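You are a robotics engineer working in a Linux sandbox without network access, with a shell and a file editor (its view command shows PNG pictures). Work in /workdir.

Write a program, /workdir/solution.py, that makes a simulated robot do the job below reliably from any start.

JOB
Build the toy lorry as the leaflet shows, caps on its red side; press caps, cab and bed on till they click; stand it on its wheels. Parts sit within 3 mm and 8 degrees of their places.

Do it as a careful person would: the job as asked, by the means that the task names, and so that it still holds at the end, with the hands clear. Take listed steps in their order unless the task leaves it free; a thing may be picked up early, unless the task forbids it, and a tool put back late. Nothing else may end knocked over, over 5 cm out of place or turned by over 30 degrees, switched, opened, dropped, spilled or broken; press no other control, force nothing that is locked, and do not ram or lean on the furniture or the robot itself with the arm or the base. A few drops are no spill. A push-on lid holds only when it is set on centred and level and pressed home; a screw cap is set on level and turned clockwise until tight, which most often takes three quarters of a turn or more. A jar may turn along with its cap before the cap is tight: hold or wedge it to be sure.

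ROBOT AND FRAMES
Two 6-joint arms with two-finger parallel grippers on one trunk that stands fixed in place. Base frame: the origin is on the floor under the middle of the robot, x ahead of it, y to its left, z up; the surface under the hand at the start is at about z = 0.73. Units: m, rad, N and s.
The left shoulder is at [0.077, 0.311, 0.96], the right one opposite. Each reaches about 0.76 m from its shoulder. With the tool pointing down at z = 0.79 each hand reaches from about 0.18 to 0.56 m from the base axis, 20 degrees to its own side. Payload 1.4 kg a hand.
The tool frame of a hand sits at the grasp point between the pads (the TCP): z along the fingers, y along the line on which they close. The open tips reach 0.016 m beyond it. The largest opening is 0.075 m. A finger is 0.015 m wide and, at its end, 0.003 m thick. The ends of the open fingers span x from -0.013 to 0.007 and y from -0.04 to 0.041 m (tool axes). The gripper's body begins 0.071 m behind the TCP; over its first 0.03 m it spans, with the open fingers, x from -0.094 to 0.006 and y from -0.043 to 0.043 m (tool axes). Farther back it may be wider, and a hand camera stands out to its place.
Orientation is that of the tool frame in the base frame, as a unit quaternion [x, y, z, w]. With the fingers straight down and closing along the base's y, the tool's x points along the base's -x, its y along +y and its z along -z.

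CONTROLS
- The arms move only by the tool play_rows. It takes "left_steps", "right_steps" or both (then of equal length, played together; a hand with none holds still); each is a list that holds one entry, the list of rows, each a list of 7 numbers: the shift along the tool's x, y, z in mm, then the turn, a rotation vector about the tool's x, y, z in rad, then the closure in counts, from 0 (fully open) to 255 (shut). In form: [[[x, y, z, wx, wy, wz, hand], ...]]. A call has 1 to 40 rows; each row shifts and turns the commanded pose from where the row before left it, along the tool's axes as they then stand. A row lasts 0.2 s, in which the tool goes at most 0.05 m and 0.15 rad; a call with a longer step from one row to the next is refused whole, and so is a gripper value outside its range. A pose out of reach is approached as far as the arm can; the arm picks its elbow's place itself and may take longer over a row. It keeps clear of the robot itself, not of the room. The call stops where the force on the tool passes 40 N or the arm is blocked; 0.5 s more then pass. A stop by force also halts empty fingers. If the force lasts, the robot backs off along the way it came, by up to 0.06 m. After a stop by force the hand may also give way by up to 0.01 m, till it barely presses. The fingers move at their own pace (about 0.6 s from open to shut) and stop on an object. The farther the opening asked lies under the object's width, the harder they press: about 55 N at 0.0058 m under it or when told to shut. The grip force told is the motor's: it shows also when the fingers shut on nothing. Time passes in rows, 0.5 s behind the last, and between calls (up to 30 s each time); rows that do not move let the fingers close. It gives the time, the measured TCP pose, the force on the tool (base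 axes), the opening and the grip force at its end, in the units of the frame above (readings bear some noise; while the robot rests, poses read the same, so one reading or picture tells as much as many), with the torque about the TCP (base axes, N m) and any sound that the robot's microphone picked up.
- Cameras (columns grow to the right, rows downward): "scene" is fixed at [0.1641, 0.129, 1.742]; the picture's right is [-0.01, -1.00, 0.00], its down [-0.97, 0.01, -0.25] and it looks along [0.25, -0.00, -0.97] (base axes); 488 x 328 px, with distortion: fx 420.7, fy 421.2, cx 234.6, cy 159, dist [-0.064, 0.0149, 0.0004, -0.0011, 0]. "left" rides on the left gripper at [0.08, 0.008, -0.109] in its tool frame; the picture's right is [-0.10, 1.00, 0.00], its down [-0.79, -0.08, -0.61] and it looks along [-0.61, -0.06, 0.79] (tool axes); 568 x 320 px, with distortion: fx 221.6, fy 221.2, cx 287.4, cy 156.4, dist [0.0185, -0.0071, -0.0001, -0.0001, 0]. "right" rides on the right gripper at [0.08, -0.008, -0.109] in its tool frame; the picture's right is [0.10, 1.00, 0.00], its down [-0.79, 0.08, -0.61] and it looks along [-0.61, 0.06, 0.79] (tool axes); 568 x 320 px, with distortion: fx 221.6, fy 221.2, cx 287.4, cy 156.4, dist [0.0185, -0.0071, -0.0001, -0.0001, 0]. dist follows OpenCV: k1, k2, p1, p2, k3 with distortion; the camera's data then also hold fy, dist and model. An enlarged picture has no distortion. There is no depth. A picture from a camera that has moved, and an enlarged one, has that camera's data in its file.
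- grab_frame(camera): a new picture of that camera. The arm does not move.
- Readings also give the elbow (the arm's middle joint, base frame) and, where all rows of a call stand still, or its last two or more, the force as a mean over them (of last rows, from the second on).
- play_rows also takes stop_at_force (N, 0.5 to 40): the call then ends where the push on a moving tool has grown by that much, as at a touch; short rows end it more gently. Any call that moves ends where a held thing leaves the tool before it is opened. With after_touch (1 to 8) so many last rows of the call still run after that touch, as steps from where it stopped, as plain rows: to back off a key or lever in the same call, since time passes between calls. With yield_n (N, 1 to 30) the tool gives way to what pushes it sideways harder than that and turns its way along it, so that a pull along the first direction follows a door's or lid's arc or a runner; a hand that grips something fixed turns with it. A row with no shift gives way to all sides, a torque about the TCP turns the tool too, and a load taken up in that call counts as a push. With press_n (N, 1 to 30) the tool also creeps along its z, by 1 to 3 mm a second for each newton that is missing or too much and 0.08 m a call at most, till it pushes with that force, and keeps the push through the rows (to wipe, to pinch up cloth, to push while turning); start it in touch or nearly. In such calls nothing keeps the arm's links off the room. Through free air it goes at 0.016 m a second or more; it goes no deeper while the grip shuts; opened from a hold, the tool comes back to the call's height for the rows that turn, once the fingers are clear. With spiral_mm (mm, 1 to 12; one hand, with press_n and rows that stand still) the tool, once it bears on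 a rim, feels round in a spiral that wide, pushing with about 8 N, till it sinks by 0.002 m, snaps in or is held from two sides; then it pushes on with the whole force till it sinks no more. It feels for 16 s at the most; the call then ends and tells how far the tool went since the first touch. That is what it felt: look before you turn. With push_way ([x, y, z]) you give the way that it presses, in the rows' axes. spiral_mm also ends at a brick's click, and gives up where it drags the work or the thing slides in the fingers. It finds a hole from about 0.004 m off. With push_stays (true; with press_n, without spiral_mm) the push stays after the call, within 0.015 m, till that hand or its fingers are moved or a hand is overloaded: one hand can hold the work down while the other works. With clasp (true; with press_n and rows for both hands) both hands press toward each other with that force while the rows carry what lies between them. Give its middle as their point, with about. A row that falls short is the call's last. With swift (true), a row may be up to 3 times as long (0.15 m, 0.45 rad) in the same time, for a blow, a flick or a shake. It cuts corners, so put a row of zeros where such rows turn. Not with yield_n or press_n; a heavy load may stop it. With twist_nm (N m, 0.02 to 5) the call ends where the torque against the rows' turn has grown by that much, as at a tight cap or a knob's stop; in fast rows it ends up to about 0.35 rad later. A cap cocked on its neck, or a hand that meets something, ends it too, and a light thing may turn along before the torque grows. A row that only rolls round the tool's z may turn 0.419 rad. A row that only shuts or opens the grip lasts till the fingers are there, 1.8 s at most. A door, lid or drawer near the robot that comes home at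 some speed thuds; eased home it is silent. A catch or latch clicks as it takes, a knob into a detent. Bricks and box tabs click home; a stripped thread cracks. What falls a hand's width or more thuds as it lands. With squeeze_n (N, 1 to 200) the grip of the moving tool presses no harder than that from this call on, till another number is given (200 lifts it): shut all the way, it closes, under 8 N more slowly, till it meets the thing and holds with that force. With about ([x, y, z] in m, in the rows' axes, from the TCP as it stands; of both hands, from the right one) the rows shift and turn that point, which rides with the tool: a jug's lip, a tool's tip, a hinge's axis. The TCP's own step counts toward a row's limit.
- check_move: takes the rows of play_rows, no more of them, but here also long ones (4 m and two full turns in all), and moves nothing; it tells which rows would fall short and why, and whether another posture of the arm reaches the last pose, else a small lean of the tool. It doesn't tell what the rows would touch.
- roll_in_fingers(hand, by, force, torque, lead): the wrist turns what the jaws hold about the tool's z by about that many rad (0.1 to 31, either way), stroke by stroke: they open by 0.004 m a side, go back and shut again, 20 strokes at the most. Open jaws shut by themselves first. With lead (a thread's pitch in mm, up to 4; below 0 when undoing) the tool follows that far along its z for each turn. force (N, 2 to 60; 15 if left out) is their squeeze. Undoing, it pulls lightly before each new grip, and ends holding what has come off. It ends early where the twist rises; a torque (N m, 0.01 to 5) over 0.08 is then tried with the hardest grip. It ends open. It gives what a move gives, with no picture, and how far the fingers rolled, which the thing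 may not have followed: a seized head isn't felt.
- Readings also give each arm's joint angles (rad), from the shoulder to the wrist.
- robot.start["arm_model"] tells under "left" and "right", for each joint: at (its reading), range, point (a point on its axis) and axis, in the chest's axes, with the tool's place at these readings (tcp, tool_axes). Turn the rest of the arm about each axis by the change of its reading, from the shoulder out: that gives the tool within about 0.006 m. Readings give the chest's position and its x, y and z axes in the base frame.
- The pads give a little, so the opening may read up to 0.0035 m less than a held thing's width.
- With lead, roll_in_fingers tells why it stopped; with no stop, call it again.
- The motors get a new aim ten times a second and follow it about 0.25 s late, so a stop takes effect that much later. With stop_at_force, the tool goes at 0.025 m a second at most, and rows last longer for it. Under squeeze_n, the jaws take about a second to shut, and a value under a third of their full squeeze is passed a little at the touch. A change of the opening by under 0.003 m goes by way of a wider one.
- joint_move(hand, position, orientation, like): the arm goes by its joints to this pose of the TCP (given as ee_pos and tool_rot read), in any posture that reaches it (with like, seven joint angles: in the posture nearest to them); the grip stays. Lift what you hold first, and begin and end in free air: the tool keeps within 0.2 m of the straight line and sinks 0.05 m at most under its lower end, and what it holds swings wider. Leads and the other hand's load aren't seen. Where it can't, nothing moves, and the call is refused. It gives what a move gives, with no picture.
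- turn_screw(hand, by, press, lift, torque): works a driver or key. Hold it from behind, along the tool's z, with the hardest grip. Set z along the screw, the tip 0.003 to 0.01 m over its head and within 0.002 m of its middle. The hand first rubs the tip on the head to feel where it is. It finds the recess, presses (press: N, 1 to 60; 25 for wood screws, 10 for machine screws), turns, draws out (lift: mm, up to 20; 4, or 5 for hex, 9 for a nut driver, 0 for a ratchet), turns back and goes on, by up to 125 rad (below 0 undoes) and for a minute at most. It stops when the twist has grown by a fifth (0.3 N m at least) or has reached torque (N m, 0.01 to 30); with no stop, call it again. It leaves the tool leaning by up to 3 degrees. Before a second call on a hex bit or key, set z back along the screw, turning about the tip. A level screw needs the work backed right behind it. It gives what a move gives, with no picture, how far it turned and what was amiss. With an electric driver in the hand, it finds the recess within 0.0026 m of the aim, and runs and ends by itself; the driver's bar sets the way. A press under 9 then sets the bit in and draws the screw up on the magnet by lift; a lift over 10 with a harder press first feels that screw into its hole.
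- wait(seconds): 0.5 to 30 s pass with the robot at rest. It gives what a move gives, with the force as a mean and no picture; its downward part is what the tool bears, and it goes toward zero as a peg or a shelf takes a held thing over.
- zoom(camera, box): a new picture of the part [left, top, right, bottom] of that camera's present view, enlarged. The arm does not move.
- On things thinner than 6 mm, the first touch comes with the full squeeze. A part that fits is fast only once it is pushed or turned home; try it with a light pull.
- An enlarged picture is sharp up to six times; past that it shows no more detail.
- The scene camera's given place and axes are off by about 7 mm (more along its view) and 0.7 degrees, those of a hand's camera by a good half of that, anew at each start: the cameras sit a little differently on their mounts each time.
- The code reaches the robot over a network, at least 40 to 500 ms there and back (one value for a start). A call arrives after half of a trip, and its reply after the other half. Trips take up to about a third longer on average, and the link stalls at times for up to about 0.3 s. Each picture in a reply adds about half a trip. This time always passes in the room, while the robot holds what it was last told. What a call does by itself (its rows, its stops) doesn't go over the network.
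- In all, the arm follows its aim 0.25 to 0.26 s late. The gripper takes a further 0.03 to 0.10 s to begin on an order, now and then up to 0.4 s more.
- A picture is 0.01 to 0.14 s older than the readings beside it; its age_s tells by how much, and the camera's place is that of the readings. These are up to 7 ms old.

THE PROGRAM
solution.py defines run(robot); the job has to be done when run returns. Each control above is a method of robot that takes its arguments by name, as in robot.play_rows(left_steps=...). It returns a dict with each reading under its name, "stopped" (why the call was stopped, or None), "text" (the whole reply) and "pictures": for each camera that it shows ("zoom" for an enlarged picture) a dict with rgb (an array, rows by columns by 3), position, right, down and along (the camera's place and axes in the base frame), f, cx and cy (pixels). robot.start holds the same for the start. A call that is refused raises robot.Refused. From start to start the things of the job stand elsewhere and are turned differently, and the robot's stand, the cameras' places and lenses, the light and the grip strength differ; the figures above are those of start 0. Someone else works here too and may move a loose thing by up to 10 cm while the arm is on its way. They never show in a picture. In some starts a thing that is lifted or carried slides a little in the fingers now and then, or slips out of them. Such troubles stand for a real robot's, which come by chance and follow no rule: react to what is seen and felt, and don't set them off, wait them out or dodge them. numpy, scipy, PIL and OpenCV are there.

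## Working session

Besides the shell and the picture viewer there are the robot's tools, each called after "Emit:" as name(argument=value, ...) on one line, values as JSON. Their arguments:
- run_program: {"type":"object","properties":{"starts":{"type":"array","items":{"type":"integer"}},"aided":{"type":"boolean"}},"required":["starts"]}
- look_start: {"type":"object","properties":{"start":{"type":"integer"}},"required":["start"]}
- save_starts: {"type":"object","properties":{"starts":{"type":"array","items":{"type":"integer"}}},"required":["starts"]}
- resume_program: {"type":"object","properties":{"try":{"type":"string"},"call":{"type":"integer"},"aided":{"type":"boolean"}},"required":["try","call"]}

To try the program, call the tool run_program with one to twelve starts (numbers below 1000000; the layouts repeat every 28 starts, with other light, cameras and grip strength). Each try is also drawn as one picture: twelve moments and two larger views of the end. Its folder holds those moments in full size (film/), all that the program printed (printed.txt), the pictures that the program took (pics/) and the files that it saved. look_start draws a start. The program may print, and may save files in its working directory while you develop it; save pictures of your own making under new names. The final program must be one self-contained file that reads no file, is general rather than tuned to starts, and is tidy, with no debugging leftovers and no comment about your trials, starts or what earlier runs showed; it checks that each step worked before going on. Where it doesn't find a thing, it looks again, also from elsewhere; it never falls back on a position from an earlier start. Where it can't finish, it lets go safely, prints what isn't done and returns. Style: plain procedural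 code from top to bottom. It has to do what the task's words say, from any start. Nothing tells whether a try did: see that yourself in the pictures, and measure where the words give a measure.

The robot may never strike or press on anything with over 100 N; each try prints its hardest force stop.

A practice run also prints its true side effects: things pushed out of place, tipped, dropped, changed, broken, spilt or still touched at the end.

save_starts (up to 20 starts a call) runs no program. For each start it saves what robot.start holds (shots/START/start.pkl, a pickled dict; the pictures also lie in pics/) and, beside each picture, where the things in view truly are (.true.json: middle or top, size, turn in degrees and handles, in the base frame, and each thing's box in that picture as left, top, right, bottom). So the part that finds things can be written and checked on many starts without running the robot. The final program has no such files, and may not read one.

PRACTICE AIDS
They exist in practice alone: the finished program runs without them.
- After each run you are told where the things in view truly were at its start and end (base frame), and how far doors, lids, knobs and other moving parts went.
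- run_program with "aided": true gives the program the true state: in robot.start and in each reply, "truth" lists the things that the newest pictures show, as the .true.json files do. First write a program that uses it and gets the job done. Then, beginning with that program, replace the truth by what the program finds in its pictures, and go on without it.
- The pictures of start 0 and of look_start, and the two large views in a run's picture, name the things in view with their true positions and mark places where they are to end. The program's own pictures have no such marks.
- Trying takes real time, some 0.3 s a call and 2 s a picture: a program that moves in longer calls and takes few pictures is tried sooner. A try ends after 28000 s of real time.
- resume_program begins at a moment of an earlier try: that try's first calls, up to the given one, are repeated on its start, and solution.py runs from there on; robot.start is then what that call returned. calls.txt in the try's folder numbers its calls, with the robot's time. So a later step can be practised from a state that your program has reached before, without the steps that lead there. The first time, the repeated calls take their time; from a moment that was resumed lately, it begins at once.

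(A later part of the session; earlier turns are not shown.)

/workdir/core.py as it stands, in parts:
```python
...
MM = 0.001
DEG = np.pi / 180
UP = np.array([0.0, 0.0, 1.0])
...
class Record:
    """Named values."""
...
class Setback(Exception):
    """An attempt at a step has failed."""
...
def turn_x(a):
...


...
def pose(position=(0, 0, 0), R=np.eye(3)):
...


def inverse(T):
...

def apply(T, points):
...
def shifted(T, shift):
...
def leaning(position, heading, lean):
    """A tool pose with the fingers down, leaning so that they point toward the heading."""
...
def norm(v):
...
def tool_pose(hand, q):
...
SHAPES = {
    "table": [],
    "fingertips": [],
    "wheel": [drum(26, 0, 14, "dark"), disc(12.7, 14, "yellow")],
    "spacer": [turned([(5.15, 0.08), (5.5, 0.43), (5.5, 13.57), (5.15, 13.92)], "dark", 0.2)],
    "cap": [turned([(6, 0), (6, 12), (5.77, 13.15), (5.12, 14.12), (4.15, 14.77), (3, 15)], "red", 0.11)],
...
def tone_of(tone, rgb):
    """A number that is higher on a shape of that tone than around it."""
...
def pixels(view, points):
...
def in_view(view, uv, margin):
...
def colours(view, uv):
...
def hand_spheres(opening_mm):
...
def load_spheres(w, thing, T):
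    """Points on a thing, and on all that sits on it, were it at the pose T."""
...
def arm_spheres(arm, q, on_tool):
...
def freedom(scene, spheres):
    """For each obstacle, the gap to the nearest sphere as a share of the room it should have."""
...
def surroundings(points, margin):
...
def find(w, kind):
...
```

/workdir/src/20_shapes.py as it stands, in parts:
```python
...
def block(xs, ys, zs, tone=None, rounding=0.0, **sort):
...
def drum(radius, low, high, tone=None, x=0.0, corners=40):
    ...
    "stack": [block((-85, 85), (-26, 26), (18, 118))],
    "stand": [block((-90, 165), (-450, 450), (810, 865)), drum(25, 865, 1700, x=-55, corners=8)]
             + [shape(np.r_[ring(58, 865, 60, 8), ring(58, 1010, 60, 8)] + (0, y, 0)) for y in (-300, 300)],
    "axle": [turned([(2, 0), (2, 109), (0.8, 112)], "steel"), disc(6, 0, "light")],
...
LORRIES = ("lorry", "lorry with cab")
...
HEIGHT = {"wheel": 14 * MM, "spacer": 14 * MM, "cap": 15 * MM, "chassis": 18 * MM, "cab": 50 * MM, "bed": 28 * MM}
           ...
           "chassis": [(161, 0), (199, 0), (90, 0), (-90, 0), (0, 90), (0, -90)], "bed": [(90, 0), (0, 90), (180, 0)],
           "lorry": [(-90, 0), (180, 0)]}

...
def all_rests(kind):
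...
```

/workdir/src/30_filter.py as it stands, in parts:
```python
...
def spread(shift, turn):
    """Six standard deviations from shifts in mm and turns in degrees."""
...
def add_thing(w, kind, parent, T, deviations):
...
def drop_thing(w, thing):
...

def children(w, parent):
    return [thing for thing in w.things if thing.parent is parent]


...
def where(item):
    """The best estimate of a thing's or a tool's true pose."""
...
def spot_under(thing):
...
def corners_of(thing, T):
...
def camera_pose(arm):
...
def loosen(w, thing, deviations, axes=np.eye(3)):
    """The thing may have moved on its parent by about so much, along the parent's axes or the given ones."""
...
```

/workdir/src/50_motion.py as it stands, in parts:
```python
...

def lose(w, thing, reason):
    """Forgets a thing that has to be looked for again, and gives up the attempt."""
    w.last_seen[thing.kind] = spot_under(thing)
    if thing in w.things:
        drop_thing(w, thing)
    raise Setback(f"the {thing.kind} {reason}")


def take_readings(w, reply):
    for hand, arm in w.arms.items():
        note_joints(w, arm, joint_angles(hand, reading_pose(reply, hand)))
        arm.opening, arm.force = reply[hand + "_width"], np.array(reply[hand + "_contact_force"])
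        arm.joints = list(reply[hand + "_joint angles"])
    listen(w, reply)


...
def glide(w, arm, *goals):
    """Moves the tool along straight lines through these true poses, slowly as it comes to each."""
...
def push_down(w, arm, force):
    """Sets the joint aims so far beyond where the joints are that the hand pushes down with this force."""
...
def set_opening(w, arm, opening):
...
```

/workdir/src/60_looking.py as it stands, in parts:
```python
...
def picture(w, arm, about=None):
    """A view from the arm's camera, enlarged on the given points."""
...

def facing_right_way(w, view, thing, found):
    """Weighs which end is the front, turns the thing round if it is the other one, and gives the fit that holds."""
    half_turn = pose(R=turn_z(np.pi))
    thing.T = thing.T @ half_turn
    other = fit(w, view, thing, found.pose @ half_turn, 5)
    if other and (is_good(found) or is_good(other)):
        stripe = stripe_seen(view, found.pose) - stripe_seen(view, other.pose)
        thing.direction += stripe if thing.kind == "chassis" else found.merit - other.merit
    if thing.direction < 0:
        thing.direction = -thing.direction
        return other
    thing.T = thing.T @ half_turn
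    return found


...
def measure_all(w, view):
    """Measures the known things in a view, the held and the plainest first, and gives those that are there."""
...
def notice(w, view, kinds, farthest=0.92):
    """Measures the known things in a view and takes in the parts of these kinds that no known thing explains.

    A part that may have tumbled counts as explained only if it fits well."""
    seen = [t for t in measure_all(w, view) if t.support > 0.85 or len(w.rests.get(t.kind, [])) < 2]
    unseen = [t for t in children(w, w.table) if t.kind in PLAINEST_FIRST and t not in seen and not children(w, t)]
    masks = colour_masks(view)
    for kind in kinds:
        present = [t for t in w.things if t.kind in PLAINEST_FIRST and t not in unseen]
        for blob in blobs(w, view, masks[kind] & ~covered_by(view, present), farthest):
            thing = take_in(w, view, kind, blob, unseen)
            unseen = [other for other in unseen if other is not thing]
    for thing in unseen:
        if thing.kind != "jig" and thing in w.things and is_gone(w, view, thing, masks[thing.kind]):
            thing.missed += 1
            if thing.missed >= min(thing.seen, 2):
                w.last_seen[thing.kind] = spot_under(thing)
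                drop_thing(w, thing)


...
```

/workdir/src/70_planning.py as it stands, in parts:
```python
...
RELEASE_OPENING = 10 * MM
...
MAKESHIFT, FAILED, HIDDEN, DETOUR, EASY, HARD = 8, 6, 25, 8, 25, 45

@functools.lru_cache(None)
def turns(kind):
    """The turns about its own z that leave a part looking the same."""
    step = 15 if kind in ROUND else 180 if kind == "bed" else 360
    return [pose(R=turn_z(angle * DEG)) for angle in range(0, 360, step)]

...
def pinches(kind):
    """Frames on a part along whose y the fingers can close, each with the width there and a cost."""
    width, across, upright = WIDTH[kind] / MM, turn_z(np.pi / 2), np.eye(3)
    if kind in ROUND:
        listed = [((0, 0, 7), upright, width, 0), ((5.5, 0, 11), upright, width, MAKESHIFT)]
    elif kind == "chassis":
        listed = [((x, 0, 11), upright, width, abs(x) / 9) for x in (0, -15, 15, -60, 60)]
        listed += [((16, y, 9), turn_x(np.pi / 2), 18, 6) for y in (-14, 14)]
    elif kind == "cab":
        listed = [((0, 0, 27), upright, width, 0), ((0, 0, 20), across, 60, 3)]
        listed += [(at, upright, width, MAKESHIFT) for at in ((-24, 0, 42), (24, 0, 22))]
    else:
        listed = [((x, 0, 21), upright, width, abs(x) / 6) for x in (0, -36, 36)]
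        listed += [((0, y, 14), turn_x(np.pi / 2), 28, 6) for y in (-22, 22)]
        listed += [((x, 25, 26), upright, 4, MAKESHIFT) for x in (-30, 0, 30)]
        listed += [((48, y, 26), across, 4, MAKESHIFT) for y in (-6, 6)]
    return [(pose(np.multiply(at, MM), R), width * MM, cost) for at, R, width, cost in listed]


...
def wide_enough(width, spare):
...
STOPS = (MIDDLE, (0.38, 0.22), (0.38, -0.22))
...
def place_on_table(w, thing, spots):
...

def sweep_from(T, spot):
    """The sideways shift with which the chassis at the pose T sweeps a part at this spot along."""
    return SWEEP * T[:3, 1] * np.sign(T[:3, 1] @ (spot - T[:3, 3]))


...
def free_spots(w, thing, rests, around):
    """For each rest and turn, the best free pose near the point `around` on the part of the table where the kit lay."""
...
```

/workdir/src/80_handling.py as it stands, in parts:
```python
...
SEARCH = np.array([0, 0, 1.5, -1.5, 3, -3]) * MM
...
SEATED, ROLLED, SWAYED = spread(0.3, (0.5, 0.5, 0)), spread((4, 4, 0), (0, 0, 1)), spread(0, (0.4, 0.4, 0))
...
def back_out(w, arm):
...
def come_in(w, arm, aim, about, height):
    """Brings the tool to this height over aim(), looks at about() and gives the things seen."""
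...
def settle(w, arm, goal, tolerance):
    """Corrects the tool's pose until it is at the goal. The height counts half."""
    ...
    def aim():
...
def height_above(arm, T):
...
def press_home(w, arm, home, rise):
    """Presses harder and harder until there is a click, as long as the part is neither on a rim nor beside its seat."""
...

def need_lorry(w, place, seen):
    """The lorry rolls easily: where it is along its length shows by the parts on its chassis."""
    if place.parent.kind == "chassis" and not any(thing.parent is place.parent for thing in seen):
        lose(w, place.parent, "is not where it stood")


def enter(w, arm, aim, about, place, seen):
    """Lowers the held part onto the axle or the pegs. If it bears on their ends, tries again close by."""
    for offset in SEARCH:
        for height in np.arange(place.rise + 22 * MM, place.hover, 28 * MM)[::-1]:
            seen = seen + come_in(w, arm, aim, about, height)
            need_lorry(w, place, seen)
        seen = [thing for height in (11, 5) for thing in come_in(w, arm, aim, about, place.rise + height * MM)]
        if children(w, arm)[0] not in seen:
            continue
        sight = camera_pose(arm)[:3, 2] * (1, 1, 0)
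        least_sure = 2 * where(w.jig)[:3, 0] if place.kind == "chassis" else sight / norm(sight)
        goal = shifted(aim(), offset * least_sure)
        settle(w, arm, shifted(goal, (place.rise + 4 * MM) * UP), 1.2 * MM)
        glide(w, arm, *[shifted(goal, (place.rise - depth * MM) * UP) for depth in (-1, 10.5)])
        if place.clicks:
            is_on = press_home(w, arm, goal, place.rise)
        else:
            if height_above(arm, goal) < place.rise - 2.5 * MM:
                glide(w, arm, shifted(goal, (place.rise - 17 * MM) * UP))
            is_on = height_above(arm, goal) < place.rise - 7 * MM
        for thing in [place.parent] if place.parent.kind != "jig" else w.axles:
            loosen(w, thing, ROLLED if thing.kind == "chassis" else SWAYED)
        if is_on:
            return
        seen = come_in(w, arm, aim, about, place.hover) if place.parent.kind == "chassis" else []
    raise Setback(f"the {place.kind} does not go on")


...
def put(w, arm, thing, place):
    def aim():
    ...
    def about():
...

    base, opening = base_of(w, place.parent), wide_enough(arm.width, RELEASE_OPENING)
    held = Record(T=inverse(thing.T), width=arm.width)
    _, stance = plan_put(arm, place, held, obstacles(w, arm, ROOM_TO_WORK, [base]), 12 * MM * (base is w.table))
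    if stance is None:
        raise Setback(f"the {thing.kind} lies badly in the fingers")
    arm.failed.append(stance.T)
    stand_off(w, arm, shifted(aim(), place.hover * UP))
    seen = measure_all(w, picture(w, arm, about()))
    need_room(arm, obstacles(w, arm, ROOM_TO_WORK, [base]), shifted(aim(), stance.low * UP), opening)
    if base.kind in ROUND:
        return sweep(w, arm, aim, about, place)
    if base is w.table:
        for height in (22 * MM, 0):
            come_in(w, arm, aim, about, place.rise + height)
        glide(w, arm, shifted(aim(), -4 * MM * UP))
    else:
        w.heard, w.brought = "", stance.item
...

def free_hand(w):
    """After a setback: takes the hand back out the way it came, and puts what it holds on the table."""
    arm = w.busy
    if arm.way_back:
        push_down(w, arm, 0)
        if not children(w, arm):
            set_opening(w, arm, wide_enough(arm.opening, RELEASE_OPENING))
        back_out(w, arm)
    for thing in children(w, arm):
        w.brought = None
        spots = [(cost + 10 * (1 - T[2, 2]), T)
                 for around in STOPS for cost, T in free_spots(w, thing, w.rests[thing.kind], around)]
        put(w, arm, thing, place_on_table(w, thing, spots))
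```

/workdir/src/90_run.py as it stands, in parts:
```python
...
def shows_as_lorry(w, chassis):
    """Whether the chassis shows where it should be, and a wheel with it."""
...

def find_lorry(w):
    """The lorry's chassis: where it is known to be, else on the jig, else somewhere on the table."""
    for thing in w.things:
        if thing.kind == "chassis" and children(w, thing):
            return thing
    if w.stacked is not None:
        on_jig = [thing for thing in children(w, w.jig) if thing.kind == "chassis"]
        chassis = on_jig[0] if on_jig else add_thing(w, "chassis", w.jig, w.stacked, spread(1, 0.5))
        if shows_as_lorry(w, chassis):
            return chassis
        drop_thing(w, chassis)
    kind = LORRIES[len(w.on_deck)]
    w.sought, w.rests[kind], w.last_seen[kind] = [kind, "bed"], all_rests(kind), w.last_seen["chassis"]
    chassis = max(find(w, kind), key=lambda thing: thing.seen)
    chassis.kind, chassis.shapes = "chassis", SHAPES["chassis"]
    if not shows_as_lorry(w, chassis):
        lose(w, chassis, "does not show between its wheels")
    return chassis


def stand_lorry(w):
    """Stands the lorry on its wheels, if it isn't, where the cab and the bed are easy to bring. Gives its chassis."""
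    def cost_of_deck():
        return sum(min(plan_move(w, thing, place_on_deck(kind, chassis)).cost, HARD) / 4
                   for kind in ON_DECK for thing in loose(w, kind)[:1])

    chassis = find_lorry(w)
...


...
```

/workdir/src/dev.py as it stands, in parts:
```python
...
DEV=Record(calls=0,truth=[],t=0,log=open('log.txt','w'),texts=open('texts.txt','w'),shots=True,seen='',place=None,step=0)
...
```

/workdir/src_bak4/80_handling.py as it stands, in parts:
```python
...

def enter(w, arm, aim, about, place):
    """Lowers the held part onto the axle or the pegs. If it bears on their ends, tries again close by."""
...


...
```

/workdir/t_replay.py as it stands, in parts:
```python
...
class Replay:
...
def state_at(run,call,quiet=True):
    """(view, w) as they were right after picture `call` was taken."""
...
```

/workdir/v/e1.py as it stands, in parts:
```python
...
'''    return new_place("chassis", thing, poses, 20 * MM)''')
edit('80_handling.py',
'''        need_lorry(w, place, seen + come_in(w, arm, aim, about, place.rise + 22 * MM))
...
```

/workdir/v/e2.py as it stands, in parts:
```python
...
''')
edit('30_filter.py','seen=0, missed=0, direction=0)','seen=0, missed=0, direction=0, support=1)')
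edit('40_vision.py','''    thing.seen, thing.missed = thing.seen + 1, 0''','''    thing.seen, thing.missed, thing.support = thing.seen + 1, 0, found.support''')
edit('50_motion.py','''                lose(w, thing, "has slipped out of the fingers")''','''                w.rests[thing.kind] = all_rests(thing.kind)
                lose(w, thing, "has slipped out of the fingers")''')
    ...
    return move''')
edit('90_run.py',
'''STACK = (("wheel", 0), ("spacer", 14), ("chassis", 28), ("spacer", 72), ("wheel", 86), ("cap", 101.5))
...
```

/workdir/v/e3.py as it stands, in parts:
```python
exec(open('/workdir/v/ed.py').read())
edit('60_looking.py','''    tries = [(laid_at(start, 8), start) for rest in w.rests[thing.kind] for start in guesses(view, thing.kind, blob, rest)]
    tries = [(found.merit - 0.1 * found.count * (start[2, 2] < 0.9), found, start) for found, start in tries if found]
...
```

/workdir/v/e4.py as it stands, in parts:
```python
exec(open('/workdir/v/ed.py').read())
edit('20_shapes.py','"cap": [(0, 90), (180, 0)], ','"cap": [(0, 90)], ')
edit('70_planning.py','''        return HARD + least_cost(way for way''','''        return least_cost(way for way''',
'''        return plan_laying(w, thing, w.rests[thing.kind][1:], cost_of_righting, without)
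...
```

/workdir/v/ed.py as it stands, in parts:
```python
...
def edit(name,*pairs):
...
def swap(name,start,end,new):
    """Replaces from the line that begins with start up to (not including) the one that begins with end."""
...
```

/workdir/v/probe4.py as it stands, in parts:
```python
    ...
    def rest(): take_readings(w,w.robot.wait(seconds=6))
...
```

View /workdir/v/m.png

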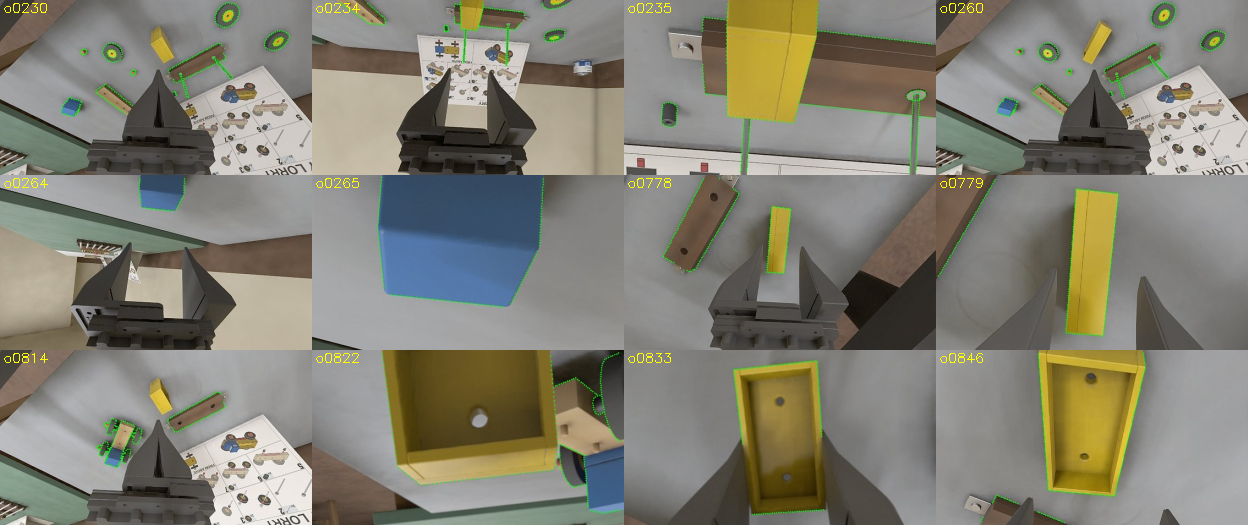

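```bash
cd /workdir && awk '$1>=297 && $1<=345' runs/039_start41/log.txt | cut -c1-150 | head -24; awk '$1>=305 && $1<=321' runs/039_start41/moves.txt | python3 -c "
import sys,numpy as np
np.set_printoptions(precision=1,suppress=True,linewidth=200)
for l in sys.stdin:
    a=np.array(l.split(),float); print(int(a[0]),int(a[2]),'aim',np.degrees(a[22:28]),'q',np.degrees(a[28:34]),'F',a[34:])
"; grep -c . runs/039_start43/log.txt; grep "MOVE\|PICK" runs/039_start43/log.txt | tail -14 | cut -c1-110
```

```text
 297   484  height 15.4 of 26.0 side [-0.1  0.3] turn [0.  0.1 0.1] F [ 0.2  0.  -0.2]
 298   485  height 9.8 of 26.0 side [-0.2  0.5] turn [0.  0.1 0.1] F [-0.9  0.8  0. ]
 300   488  push 0 F [ 0.  -0.5  0.1] at 
 303   493  look_for wheel True [-0.  -0.1 85.9] whe+1.00/1.0 bed+0.95/0.7 cha+1.00/0.4 axl+0.83/0.2
 303   493 STEP 13 fit_on_axle wheel 1 0.08600000000000001 cpu 96
 303   493 MOVE cost 9.9 ('wheel', 'axle') cpu 1
 303   493 PICK wheel left [199.7   6.8 730. ] up [0. 0. 1.] dir 0 gripcost 0.0 w52
 307   500  at lean 20 q [-59.  50.  81.  66.   8. -13.] | whe+0.82/1.8
 308   500  check True tool z 68 | whe+1.00/2.1
 310   503  check True tool z 51 | whe+0.96/1.7
 312   505  check True tool z 51 | whe+0.99/0.8
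 316   511  settled 4 [ -2.2  -1.2 -31.5]
 317   511  check True tool z 51 | whe+0.98/0.8
 321   519  settled 4 [ -6.   10.  -15.4]
 321   519 SETBACK the hand does not get to the wheel
 322   523  push 0 F [ 0.6 -1.5 -0.3] at 
 324   525 MOVE cost 10.0 ('wheel', 'axle') cpu 1
 324   525 PICK wheel left [199.6   6.5 730. ] up [0. 0. 1.] dir 0 gripcost 0.0 w52
 328   532  at lean 20 q [-45.  16. 115.  46.  22. -88.] | whe+0.93/1.1 cab+0.62/1.3 jig+1.00/0.3 whe+1.00/1.0 whe+0.88/1.0 cha+0.85/0.5 cap+0.92/0.3
 329   532  check True tool z 149 | whe+0.97/1.1
 331   538  check True tool z 33 | whe+0.98/2.8
 333   540  check True tool z 25 | whe+0.95/1.6
 334   542  settled 1 [ 1.4 -0.3 -0.1]
 335   542  check True tool z 19 | whe+0.95/1.1
305 13 aim [-59.7  50.7  82.6  66.4   8.7 -13.2] q [-59.3  50.3  81.   66.4   8.3 -12.6] F [ 1.2 -0.2  0.3]
309 6 aim [-59.9  55.2  83.5  60.9   9.2 -13.1] q [-59.4  52.   82.6  63.8   8.6 -12.7] F [ 0.7 -1.1  0.2]
311 6 aim [-60.2  58.2  84.1  57.5   9.6 -13.2] q [-59.5  52.   82.5  63.9   8.5 -12.7] F [-0.3 -0.5  1.1]
313 6 aim [-60.4  61.1  84.7  54.3  10.1 -13.3] q [-59.5  52.1  82.4  64.    8.6 -12.7] F [0.4 0.2 0.4]
314 6 aim [-60.6  63.5  85.2  51.9  10.5 -13.4] q [-59.5  52.1  82.5  63.9   8.6 -12.7] F [0.2 0.2 0.9]
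315 6 aim [-60.8  65.4  85.6  50.1  10.8 -13.5] q [-59.5  52.1  82.5  63.9   8.6 -12.7] F [ 0.2 -0.3  0.3]
316 6 aim [-61.   66.9  86.   48.7  11.2 -13.6] q [-59.5  52.1  82.5  63.9   8.6 -12.7] F [ 1.  -0.3  0.4]
318 6 aim [-61.2  68.1  86.4  47.6  11.6 -13.6] q [-59.5  52.4  83.   62.9   8.5 -12.7] F [-0.2  0.3  1. ]
319 6 aim [-61.3  69.1  86.4  46.8  12.  -13.7] q [-59.4  52.7  83.2  62.7   8.7 -12.6] F [-0.4  1.2  1.1]
320 5 aim [-61.6  69.8  83.3  46.2  12.3 -13.8] q [-59.6  53.8  80.4  62.3   8.9 -12.7] F [-1.7  1.5  0.5]
321 6 aim [-61.6  70.1  84.2  45.2  12.2 -13.8] q [-59.5  54.3  81.4  60.7   9.  -12.7] F [0.1 2.1 0.7]
403
 391   641 MOVE cost 20.9 ('cab', 'table') cpu 3
 391   641 PICK cab right [551.1 -67.8 730. ] up [ 0. -0.  1.] dir 1614 gripcost 0.0 w46
 419   696 MOVE cost 6.5 ('cap', 'axle') cpu 0
 419   696 PICK cap left [604.7 -91.  730.2] up [-0. -0.  1.] dir 0 gripcost 0.0 w12
 452   749 MOVE cost 33.5 ('cab', 'table') cpu 64
 452   749 PICK cab left [375.   0. 730.] up [0. 0. 1.] dir 2469 gripcost 0.0 w46
 480   823 MOVE cost 38.9 ('bed', 'table') cpu 51
 480   823 PICK bed left [482.7  79.3 730. ] up [-0.  0.  1.] dir 0 gripcost 0.0 w54
 505   890 MOVE cost 20.6 ('chassis', 'table') cpu 12
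 505   890 PICK chassis right [608.3 112.7 797.9] up [-0. -1.  0.] dir 15.0 gripcost 0.0 w44
 542   968 MOVE cost 1.9 ('cab', 'chassis') cpu 0
 542   968 PICK cab left [377.6 225.7 730. ] up [-0.  0.  1.] dir 3575 gripcost 0.0 w46
 593  1052 MOVE cost 1.2 ('bed', 'chassis') cpu 0
 593  1052 PICK bed left [450.4 325.5 730. ] up [ 0. -0.  1.] dir 0 gripcost 0.0 w54
```

```bash
cd /workdir && grep -A3 "^309 \|^311 \|^322 \|^323 " runs/039_start41/texts.txt | grep -v "ee_pos\|tool_rot" | cut -c1-420; awk '/^311 /,/^313 /' runs/039_start41/texts.txt | grep -v "^left_\|^right_\|^chest" | cut -c1-500; grep -l "robot's body" runs/03[5-9]*/texts.txt; grep -h "would\|short\|reach" runs/039*/texts.txt | sed 's/[0-9.]\+/N/g' | sort | uniq -c | sort -rn | head -8 | cut -c1-300
```

```text
309 play_rows {} t: 503.2
left_contact_force: [0.7, -1.1, 0.2]
--
311 play_rows {} t: 505.2
left_contact_force: [-0.3, -0.5, 1.1]
--
322 play_rows {} t: 522.9
left_contact_force: [0.6, -1.5, -0.3]
--
323 play_rows {} t: 524.3
left_contact_force: [1.2, -1.2, 0.2]
311 play_rows {} t: 505.2
left hand out of reach, approached as far as the arm can: row 2 (row 2: the arm would meet the robot's body; short by 0.009 m and 0.0 rad)
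left joints allow a turn about the tool's z of: [0.0, -1.571]
313 play_rows {} t: 506.9
runs/035_start29/texts.txt
runs/038_start41/texts.txt
runs/039_start41/texts.txt
      7 left hand out of reach, approached as far as the arm can: row N (row N: the arm would meet the robot's body; short by N m and N rad)
      2 left hand out of reach, approached as far as the arm can: row N (row N: joint N at its end (N is at the shoulder); short by N m and N rad)
```

```bash
cd /workdir && cat > v/body.py <<'EOF'
import re,sys
exec(open('/workdir/core.py').read())
np.set_printoptions(precision=0,suppress=True,linewidth=200)
import glob
stand=Record(poses=np.array([pose(s.middle) for s in SHAPES['stand']]),halves=np.array([s.half for s in SHAPES['stand']])[:,None],corners=np.array([s.half[0]*s.is_round for s in SHAPES['stand']])[:,None],rooms=np.ones(4))
def gaps(hand,q,op):
    arm=Record(hand=hand,x=np.zeros(27)); sp=arm_spheres(arm,q,hand_spheres(op))
    g=np.array([freedom(stand,s[None]) for s in sp]); i,j=np.unravel_index(g.argmin(),g.shape)
    return g.min()/MM,i,j,sp[i]/MM
rows=[]
for d in sorted(glob.glob('/workdir/runs/03[5-9]_*')):
    try: T=open(d+'/texts.txt').read(); M=np.loadtxt(d+'/moves.txt')
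    except Exception: continue
    bad={int(m[1]) for m in re.finditer(r"^(\d+) play_rows.*\n(?:.*\n)?.*robot's body",T,re.M)}
    for a in M:
        hand='left' if a[1] else 'right'; q=a[28:34]; p=tool_pose(hand,q)[:3,3]
        if int(a[0]) in bad or (p[0]<0.26 and p[2]<0.8): rows.append((gaps(hand,q,50),int(a[0]) in bad,d[-11:],int(a[0]),hand,q/DEG,p/MM))
last=None
for g,b,d,c,h,q,p in rows:
    if b and last!=(d,c//8): print('BAD',d,c,h,q,p,'gap %.0f sph %d shape %d'%g[:3],g[3]); last=(d,c//8)
ok=sorted([r for r in rows if not r[1]],key=lambda r:r[0][0]); seen=set()
for g,b,d,c,h,q,p in ok:
    if (d,c//25) not in seen and len(seen)<9: seen.add((d,c//25)); print('ok ',d,c,h,q,p,'gap %.0f sph %d shape %d'%g[:3],g[3])
EOF
OMP_NUM_THREADS=1 python3 v/body.py
```

```text
ok  038_start23 314 right [ 70.  45. 100.  -7. -13. -13.] [212. 202. 774.] gap -3 sph 115 shape 0 [174. 167. 820.  12.]
ok  035_start29 180 left [ 16.  26. 132.  50. -11. -24.] [186. 351. 799.] gap 1 sph 31 shape 0 [169. 370. 810.   3.]
ok  035_start29 201 left [  6.  29. 134.  48.   0.  45.] [183. 343. 785.] gap 4 sph 49 shape 0 [172. 324. 807.   4.]
ok  038_start24 272 left [ -63.   52.   86.   34.   20. -111.] [ 193. -170.  768.] gap 6 sph 103 shape 0 [ 181. -132.  809.   10.]
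ok  038_start20 693 right [  1.   8. 154.  11.  -9. -54.] [ 256. -304.  762.] gap 7 sph 154 shape 0 [ 187. -392.  862.   15.]
ok  038_start24 45 left [-59.  25. 132.  -8.   9.  11.] [234. -24. 768.] gap 8 sph 153 shape 0 [188. 107. 825.  15.]
ok  038_start24 52 left [-59.  28. 132. -11.   9.  11.] [235. -21. 753.] gap 8 sph 153 shape 0 [188. 110. 811.  15.]
ok  038_start24 281 left [ -62.   50.   86.   37.   20. -111.] [ 197. -168.  783.] gap 8 sph 79 shape 0 [ 180. -140.  809.    7.]
ok  038_start41 302 left [-46.  26. 127.  26.  23. -90.] [197.   7. 797.] gap 9 sph 55 shape 0 [178.  29. 808.   4.]
```

```bash
cd /workdir && python3 - <<'EOF'
s=open('/workdir/v/body.py').read()
s=s.replace('''bad={int(m[1]) for m in re.finditer(r"^(\\d+) play_rows.*\\n(?:.*\\n)?.*robot's body",T,re.M)}''','''bad={int(b.split()[0]) for b in re.split(r"\\n(?=\\d+ \\w+ \\{)",T) if "robot's body" in b}''').replace("len(seen)<9","len(seen)<0")
open('/workdir/v/body.py','w').write(s)
EOF
OMP_NUM_THREADS=1 python3 v/body.py
```

```text
BAD 035_start29 169 left [ 17.  24. 131.  52. -11. -23.] [187. 354. 810.] gap -2 sph 16 shape 0 [164. 372. 812.   2.]
BAD 035_start29 177 left [ 17.  24. 132.  51. -11. -23.] [185. 353. 806.] gap -2 sph 22 shape 0 [165. 372. 813.   2.]
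BAD 038_start41 302 left [-46.  26. 127.  26.  23. -90.] [197.   7. 797.] gap 9 sph 55 shape 0 [178.  29. 808.   4.]
BAD 039_start41 305 left [-59.  50.  81.  66.   8. -13.] [202.  -4. 799.] gap 13 sph 37 shape 0 [181. -23. 808.   3.]
BAD 039_start41 313 left [-59.  52.  82.  64.   9. -13.] [197.  -1. 782.] gap 11 sph 73 shape 0 [183. -28. 810.   7.]
```

```bash
cd /workdir && cat > v/e5.py <<'EOF'
exec(open('/workdir/v/ed.py').read())
edit('20_shapes.py','"lorry": [(-90, 0), (180, 0)]}','"lorry": [(-90, 0), (180, 0), (0, 90), (0, -90)]}',
'''    "stand": [block((-90, 165), (-450, 450), (810, 865)), drum(25, 865, 1700, x=-55, corners=8)]
''','''    "stand": [block((-90, 165), (-450, 450), (810, 865)), block((-90, 178), (-70, 70), (805, 865)),
              drum(25, 865, 1700, x=-55, corners=8)]
''')
edit('70_planning.py','((5.5, 0, 11), upright, width, MAKESHIFT)','((3.5, 0, 11), upright, width, MAKESHIFT)',
'''@functools.lru_cache(None)
def symmetries(kind):
    over = pose((0, 0, HEIGHT[kind]), turn_x(np.pi))
    return turns(kind) + [turn @ over for turn in turns(kind) if kind in ("wheel", "spacer")]
''','''def turned_over(kind):
    return pose((0, 0, HEIGHT[kind]), turn_x(np.pi))


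@functools.lru_cache(None)
def symmetries(kind):
    return turns(kind) + [turn @ turned_over(kind) for turn in turns(kind) if kind in ("wheel", "spacer")]
''')
edit('60_looking.py','''def facing_right_way(''','''def shows_hollow(view, bed):
    """Whether the bed's upper face is its open one, where the rim stands out from what is inside it."""
    pairs = np.array([[(x, side * y, 28) for y in (25, 19)] for x in range(-40, 41, 5) for side in (-1, 1)]) * MM
    uv = pixels(view, apply(inverse(camera_pose(view.arm)) @ where(bed), pairs))
    light = tone_of("light", colours(view, uv))[np.all(in_view(view, uv, 2), 1)]
    return len(light) < 10 or np.percentile(abs(np.diff(light)), 70) > 0.02


def facing_right_way(''')
swap('80_handling.py','def need_lorry','def sweep','''def need_lorry(w, arm, chassis):
    """The lorry rolls easily: where it is along its length shows by the parts on its chassis."""
    view = picture(w, arm, surroundings(corners_of(chassis, where(chassis)), 30 * MM))
    if not any(thing.parent is chassis for thing in measure_all(w, view)):
        raise Setback("the lorry is not where it stood")


def enter(w, arm, aim, about, place):
    """Lowers the held part onto the axle or the pegs. If it bears on their ends, tries again close by."""
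    for offset in SEARCH:
        if place.parent.kind == "chassis":
            glide(w, arm, shifted(aim(), place.hover * UP))
            need_lorry(w, arm, place.parent)
        for height in np.arange(place.rise + 22 * MM, place.hover, 28 * MM)[::-1]:
            come_in(w, arm, aim, about, height)
        seen = [thing for height in (11, 5) for thing in come_in(w, arm, aim, about, place.rise + height * MM)]
        if children(w, arm)[0] not in seen:
            continue
        sight = camera_pose(arm)[:3, 2] * (1, 1, 0)
        least_sure = 2 * where(w.jig)[:3, 0] if place.kind == "chassis" else sight / norm(sight)
        goal = shifted(aim(), offset * least_sure)
        settle(w, arm, shifted(goal, (place.rise + 4 * MM) * UP), 1.2 * MM)
        glide(w, arm, *[shifted(goal, (place.rise - depth * MM) * UP) for depth in (-1, 10.5)])
        if place.clicks:
            is_on = press_home(w, arm, goal, place.rise)
        else:
            if height_above(arm, goal) < place.rise - 2.5 * MM:
                glide(w, arm, shifted(goal, (place.rise - 17 * MM) * UP))
            is_on = height_above(arm, goal) < place.rise - 7 * MM
        for thing in [place.parent] if place.parent.kind != "jig" else w.axles:
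            loosen(w, thing, ROLLED if thing.kind == "chassis" else SWAYED)
        if is_on:
            return
    raise Setback(f"the {place.kind} does not go on")


''')
edit('80_handling.py','''    seen = measure_all(w, picture(w, arm, about()))
''','''    view = picture(w, arm, about())
    measure_all(w, view)
    if thing.kind == "bed" and place.clicks and len(w.rests["bed"]) > 1 and not shows_hollow(view, thing):
        thing.T = thing.T @ turned_over("bed")
        raise Setback("the bed is upside down")
''','enter(w, arm, aim, about, place, seen)','enter(w, arm, aim, about, place)')
swap('80_handling.py','def free_hand',None,'''def free_hand(w):
    """After a setback: takes the hand back out the way it came, and puts what it holds on the table.

    That is upright if the hand can, else on another face, else just as it hangs in the fingers."""
    arm = w.busy
    if arm.way_back:
        push_down(w, arm, 0)
        if not children(w, arm):
            set_opening(w, arm, wide_enough(arm.opening, RELEASE_OPENING))
        back_out(w, arm)
    for thing in children(w, arm):
        w.brought = None
        hanging = leaning((0, 0, 0), 0, 0) @ thing.T
        hanging[2, 3] -= load_spheres(w, thing, hanging)[:, 2].min()
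        rests = [(10 * (1 - rest[2, 2]), rest) for rest in w.rests[thing.kind]] + [(2 * HARD, hanging)]
        spots = [(extra + cost, T) for extra, rest in rests for around in STOPS
                 for cost, T in free_spots(w, thing, [rest], around)]
        put(w, arm, thing, place_on_table(w, thing, spots))
''')
swap('90_run.py','def find_lorry','def stand_lorry','''def find_lorry(w):
    """The lorry's chassis: where it was last known to be, else on the jig, else somewhere on the table."""
    known = [thing for thing in w.things if thing.kind == "chassis" and (children(w, thing) or thing.parent is w.jig)]
    if known and children(w, known[0]) and not w.setbacks:
        return known[0]
    if not known and w.stacked is not None:
        known = [add_thing(w, "chassis", w.jig, w.stacked, spread(1, 0.5))]
    for chassis in known:
        if shows_as_lorry(w, chassis):
            return chassis
        forget(w, chassis)
    kind = LORRIES[len(w.on_deck)]
    w.sought, w.rests[kind], w.last_seen[kind] = [kind, "bed"], all_rests(kind), w.last_seen["chassis"]
    chassis = max(find(w, kind), key=lambda thing: thing.seen)
    chassis.kind, chassis.shapes = "chassis", SHAPES["chassis"]
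    if not shows_as_lorry(w, chassis):
        lose(w, chassis, "does not show between its wheels")
    return chassis


''')
swap('50_motion.py','def lose','def take_readings','''def lose(w, thing, reason):
    """Gives up the attempt, for a thing has to be looked for again."""
    forget(w, thing)
    raise Setback(f"the {thing.kind} {reason}")


''')
edit('30_filter.py','''def children(w, parent):''','''def forget(w, thing):
    w.last_seen[thing.kind] = spot_under(thing)
    if thing in w.things:
        drop_thing(w, thing)


def children(w, parent):''')
edit('60_looking.py','''                w.last_seen[thing.kind] = spot_under(thing)
                drop_thing(w, thing)
''','''                forget(w, thing)
''')
EOF
python3 v/e5.py && python3 build.py dev && cat > v/hol.py <<'EOF'
import os
run=__import__('sys').argv[1]; n=run[:3]
os.environ['CORE']='/workdir/v/core_%s.py'%n; os.environ['DEVF']='/workdir/v/dev_%s.py'%n
exec(open('/workdir/t_replay.py').read())
L=open('/workdir/runs/%s/log.txt'%run).read().splitlines()
i=[k for k,l in enumerate(L) if 'PUT bed on chassis' in l][-1]; call=int([l for l in L[i:] if 'at lean' in l][0].split()[0])
while Replay('/workdir/runs/'+run,0).names[call+1]!='zoom': call+=1
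DEV.shots=False
view,w=state_at(run,call+1); measure_all(w,view); bed=[t for t in w.things if t.kind=='bed'][0]
for ys in ((25,19),(25,21),(6,0)):
    pairs=np.array([[(x,side*y,28) for y in ys] for x in range(-40,41,5) for side in (-1,1)])*MM
    uv=pixels(view,apply(inverse(camera_pose(view.arm))@where(bed),pairs))
    light=tone_of('light',colours(view,uv))[np.all(in_view(view,uv,2),1)]
    print(run,ys,len(light),(np.percentile(abs(np.diff(light)),[30,50,70])*100).round(1),end=' | ')
print()
EOF
export OMP_NUM_THREADS=1; (for r in 038_start20 038_start23 038_start24 038_start36; do python3 v/hol.py $r; done > v/o1.txt 2>&1 & for r in 038_start46 038_start39 039_start64 039_start43; do python3 v/hol.py $r; done > v/o2.txt 2>&1; wait); cat v/o1.txt v/o2.txt | cut -c1-220 | tail -20
```

```text
Traceback (most recent call last):
  File "/workdir/v/hol.py", line 5, in <module>
    L=open('/workdir/runs/%s/log.txt'%run).read().splitlines()
      ~~~~^^^^^^^^^^^^^^^^^^^^^^^^^^^^^^^^
FileNotFoundError: [Errno 2] No such file or directory: '/workdir/runs/<function run at 0x7f177fd5ec00>/log.txt'
Traceback (most recent call last):
  File "/workdir/v/hol.py", line 5, in <module>
    L=open('/workdir/runs/%s/log.txt'%run).read().splitlines()
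      ~~~~^^^^^^^^^^^^^^^^^^^^^^^^^^^^^^^^
FileNotFoundError: [Errno 2] No such file or directory: '/workdir/runs/<function run at 0x7fe83ab5ec00>/log.txt'
Traceback (most recent call last):
  File "/workdir/v/hol.py", line 5, in <module>
    L=open('/workdir/runs/%s/log.txt'%run).read().splitlines()
      ~~~~^^^^^^^^^^^^^^^^^^^^^^^^^^^^^^^^
FileNotFoundError: [Errno 2] No such file or directory: '/workdir/runs/<function run at 0x7fa984867ba0>/log.txt'
Traceback (most recent call last):
  File "/workdir/v/hol.py", line 5, in <module>
    L=open('/workdir/runs/%s/log.txt'%run).read().splitlines()
      ~~~~^^^^^^^^^^^^^^^^^^^^^^^^^^^^^^^^
FileNotFoundError: [Errno 2] No such file or directory: '/workdir/runs/<function run at 0x7f88f3f23ba0>/log.txt'
```

```bash
cd /workdir && ls && wc -l src/*.py && cat v/hol.py && awk 'length>120' src/[0-9]*.py
```

```text
__pycache__
an1.py
an2.py
an3.py
bt.sh
build.py
core.py
kin0.py
lib.py
meas.py
mont.py
p_a.py
p_b.py
p_c.py
p_stiff.py
p_survey.py
pics
runs
shots
solution.py
src
src_bak1
src_bak2
src_bak3
src_bak4
src_bak5
src_bak6
src_bak7
src_bak8
start0
t_cal.py
t_col.py
t_dense.py
t_det.py
t_dim.py
t_err.py
t_fing.py
t_fing2.py
t_fric.py
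t_lag.py
t_lag2.py
t_list.py
t_lorry.py
t_m.py
t_model.py
t_off.py
t_plan.py
t_rect.py
t_replay.py
t_stand.py
t_stat.py
t_stiff.py
t_true.py
t_why.py
v
   153 src/10_geometry.py
   124 src/20_shapes.py
   222 src/30_filter.py
   199 src/40_vision.py
   128 src/50_motion.py
   124 src/55_room.py
   353 src/60_looking.py
   133 src/65_survey.py
   361 src/70_planning.py
   254 src/80_handling.py
   231 src/90_run.py
   154 src/dev.py
    32 src/tumble.py
  2468 total
import os
run=__import__('sys').argv[1]; n=run[:3]
os.environ['CORE']='/workdir/v/core_%s.py'%n; os.environ['DEVF']='/workdir/v/dev_%s.py'%n
exec(open('/workdir/t_replay.py').read())
L=open('/workdir/runs/%s/log.txt'%run).read().splitlines()
i=[k for k,l in enumerate(L) if 'PUT bed on chassis' in l][-1]; call=int([l for l in L[i:] if 'at lean' in l][0].split()[0])
while Replay('/workdir/runs/'+run,0).names[call+1]!='zoom': call+=1
DEV.shots=False
view,w=state_at(run,call+1); measure_all(w,view); bed=[t for t in w.things if t.kind=='bed'][0]
for ys in ((25,19),(25,21),(6,0)):
    pairs=np.array([[(x,side*y,28) for y in ys] for x in range(-40,41,5) for side in (-1,1)])*MM
    uv=pixels(view,apply(inverse(camera_pose(view.arm))@where(bed),pairs))
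    light=tone_of('light',colours(view,uv))[np.all(in_view(view,uv,2),1)]
    print(run,ys,len(light),(np.percentile(abs(np.diff(light)),[30,50,70])*100).round(1),end=' | ')
print()
```

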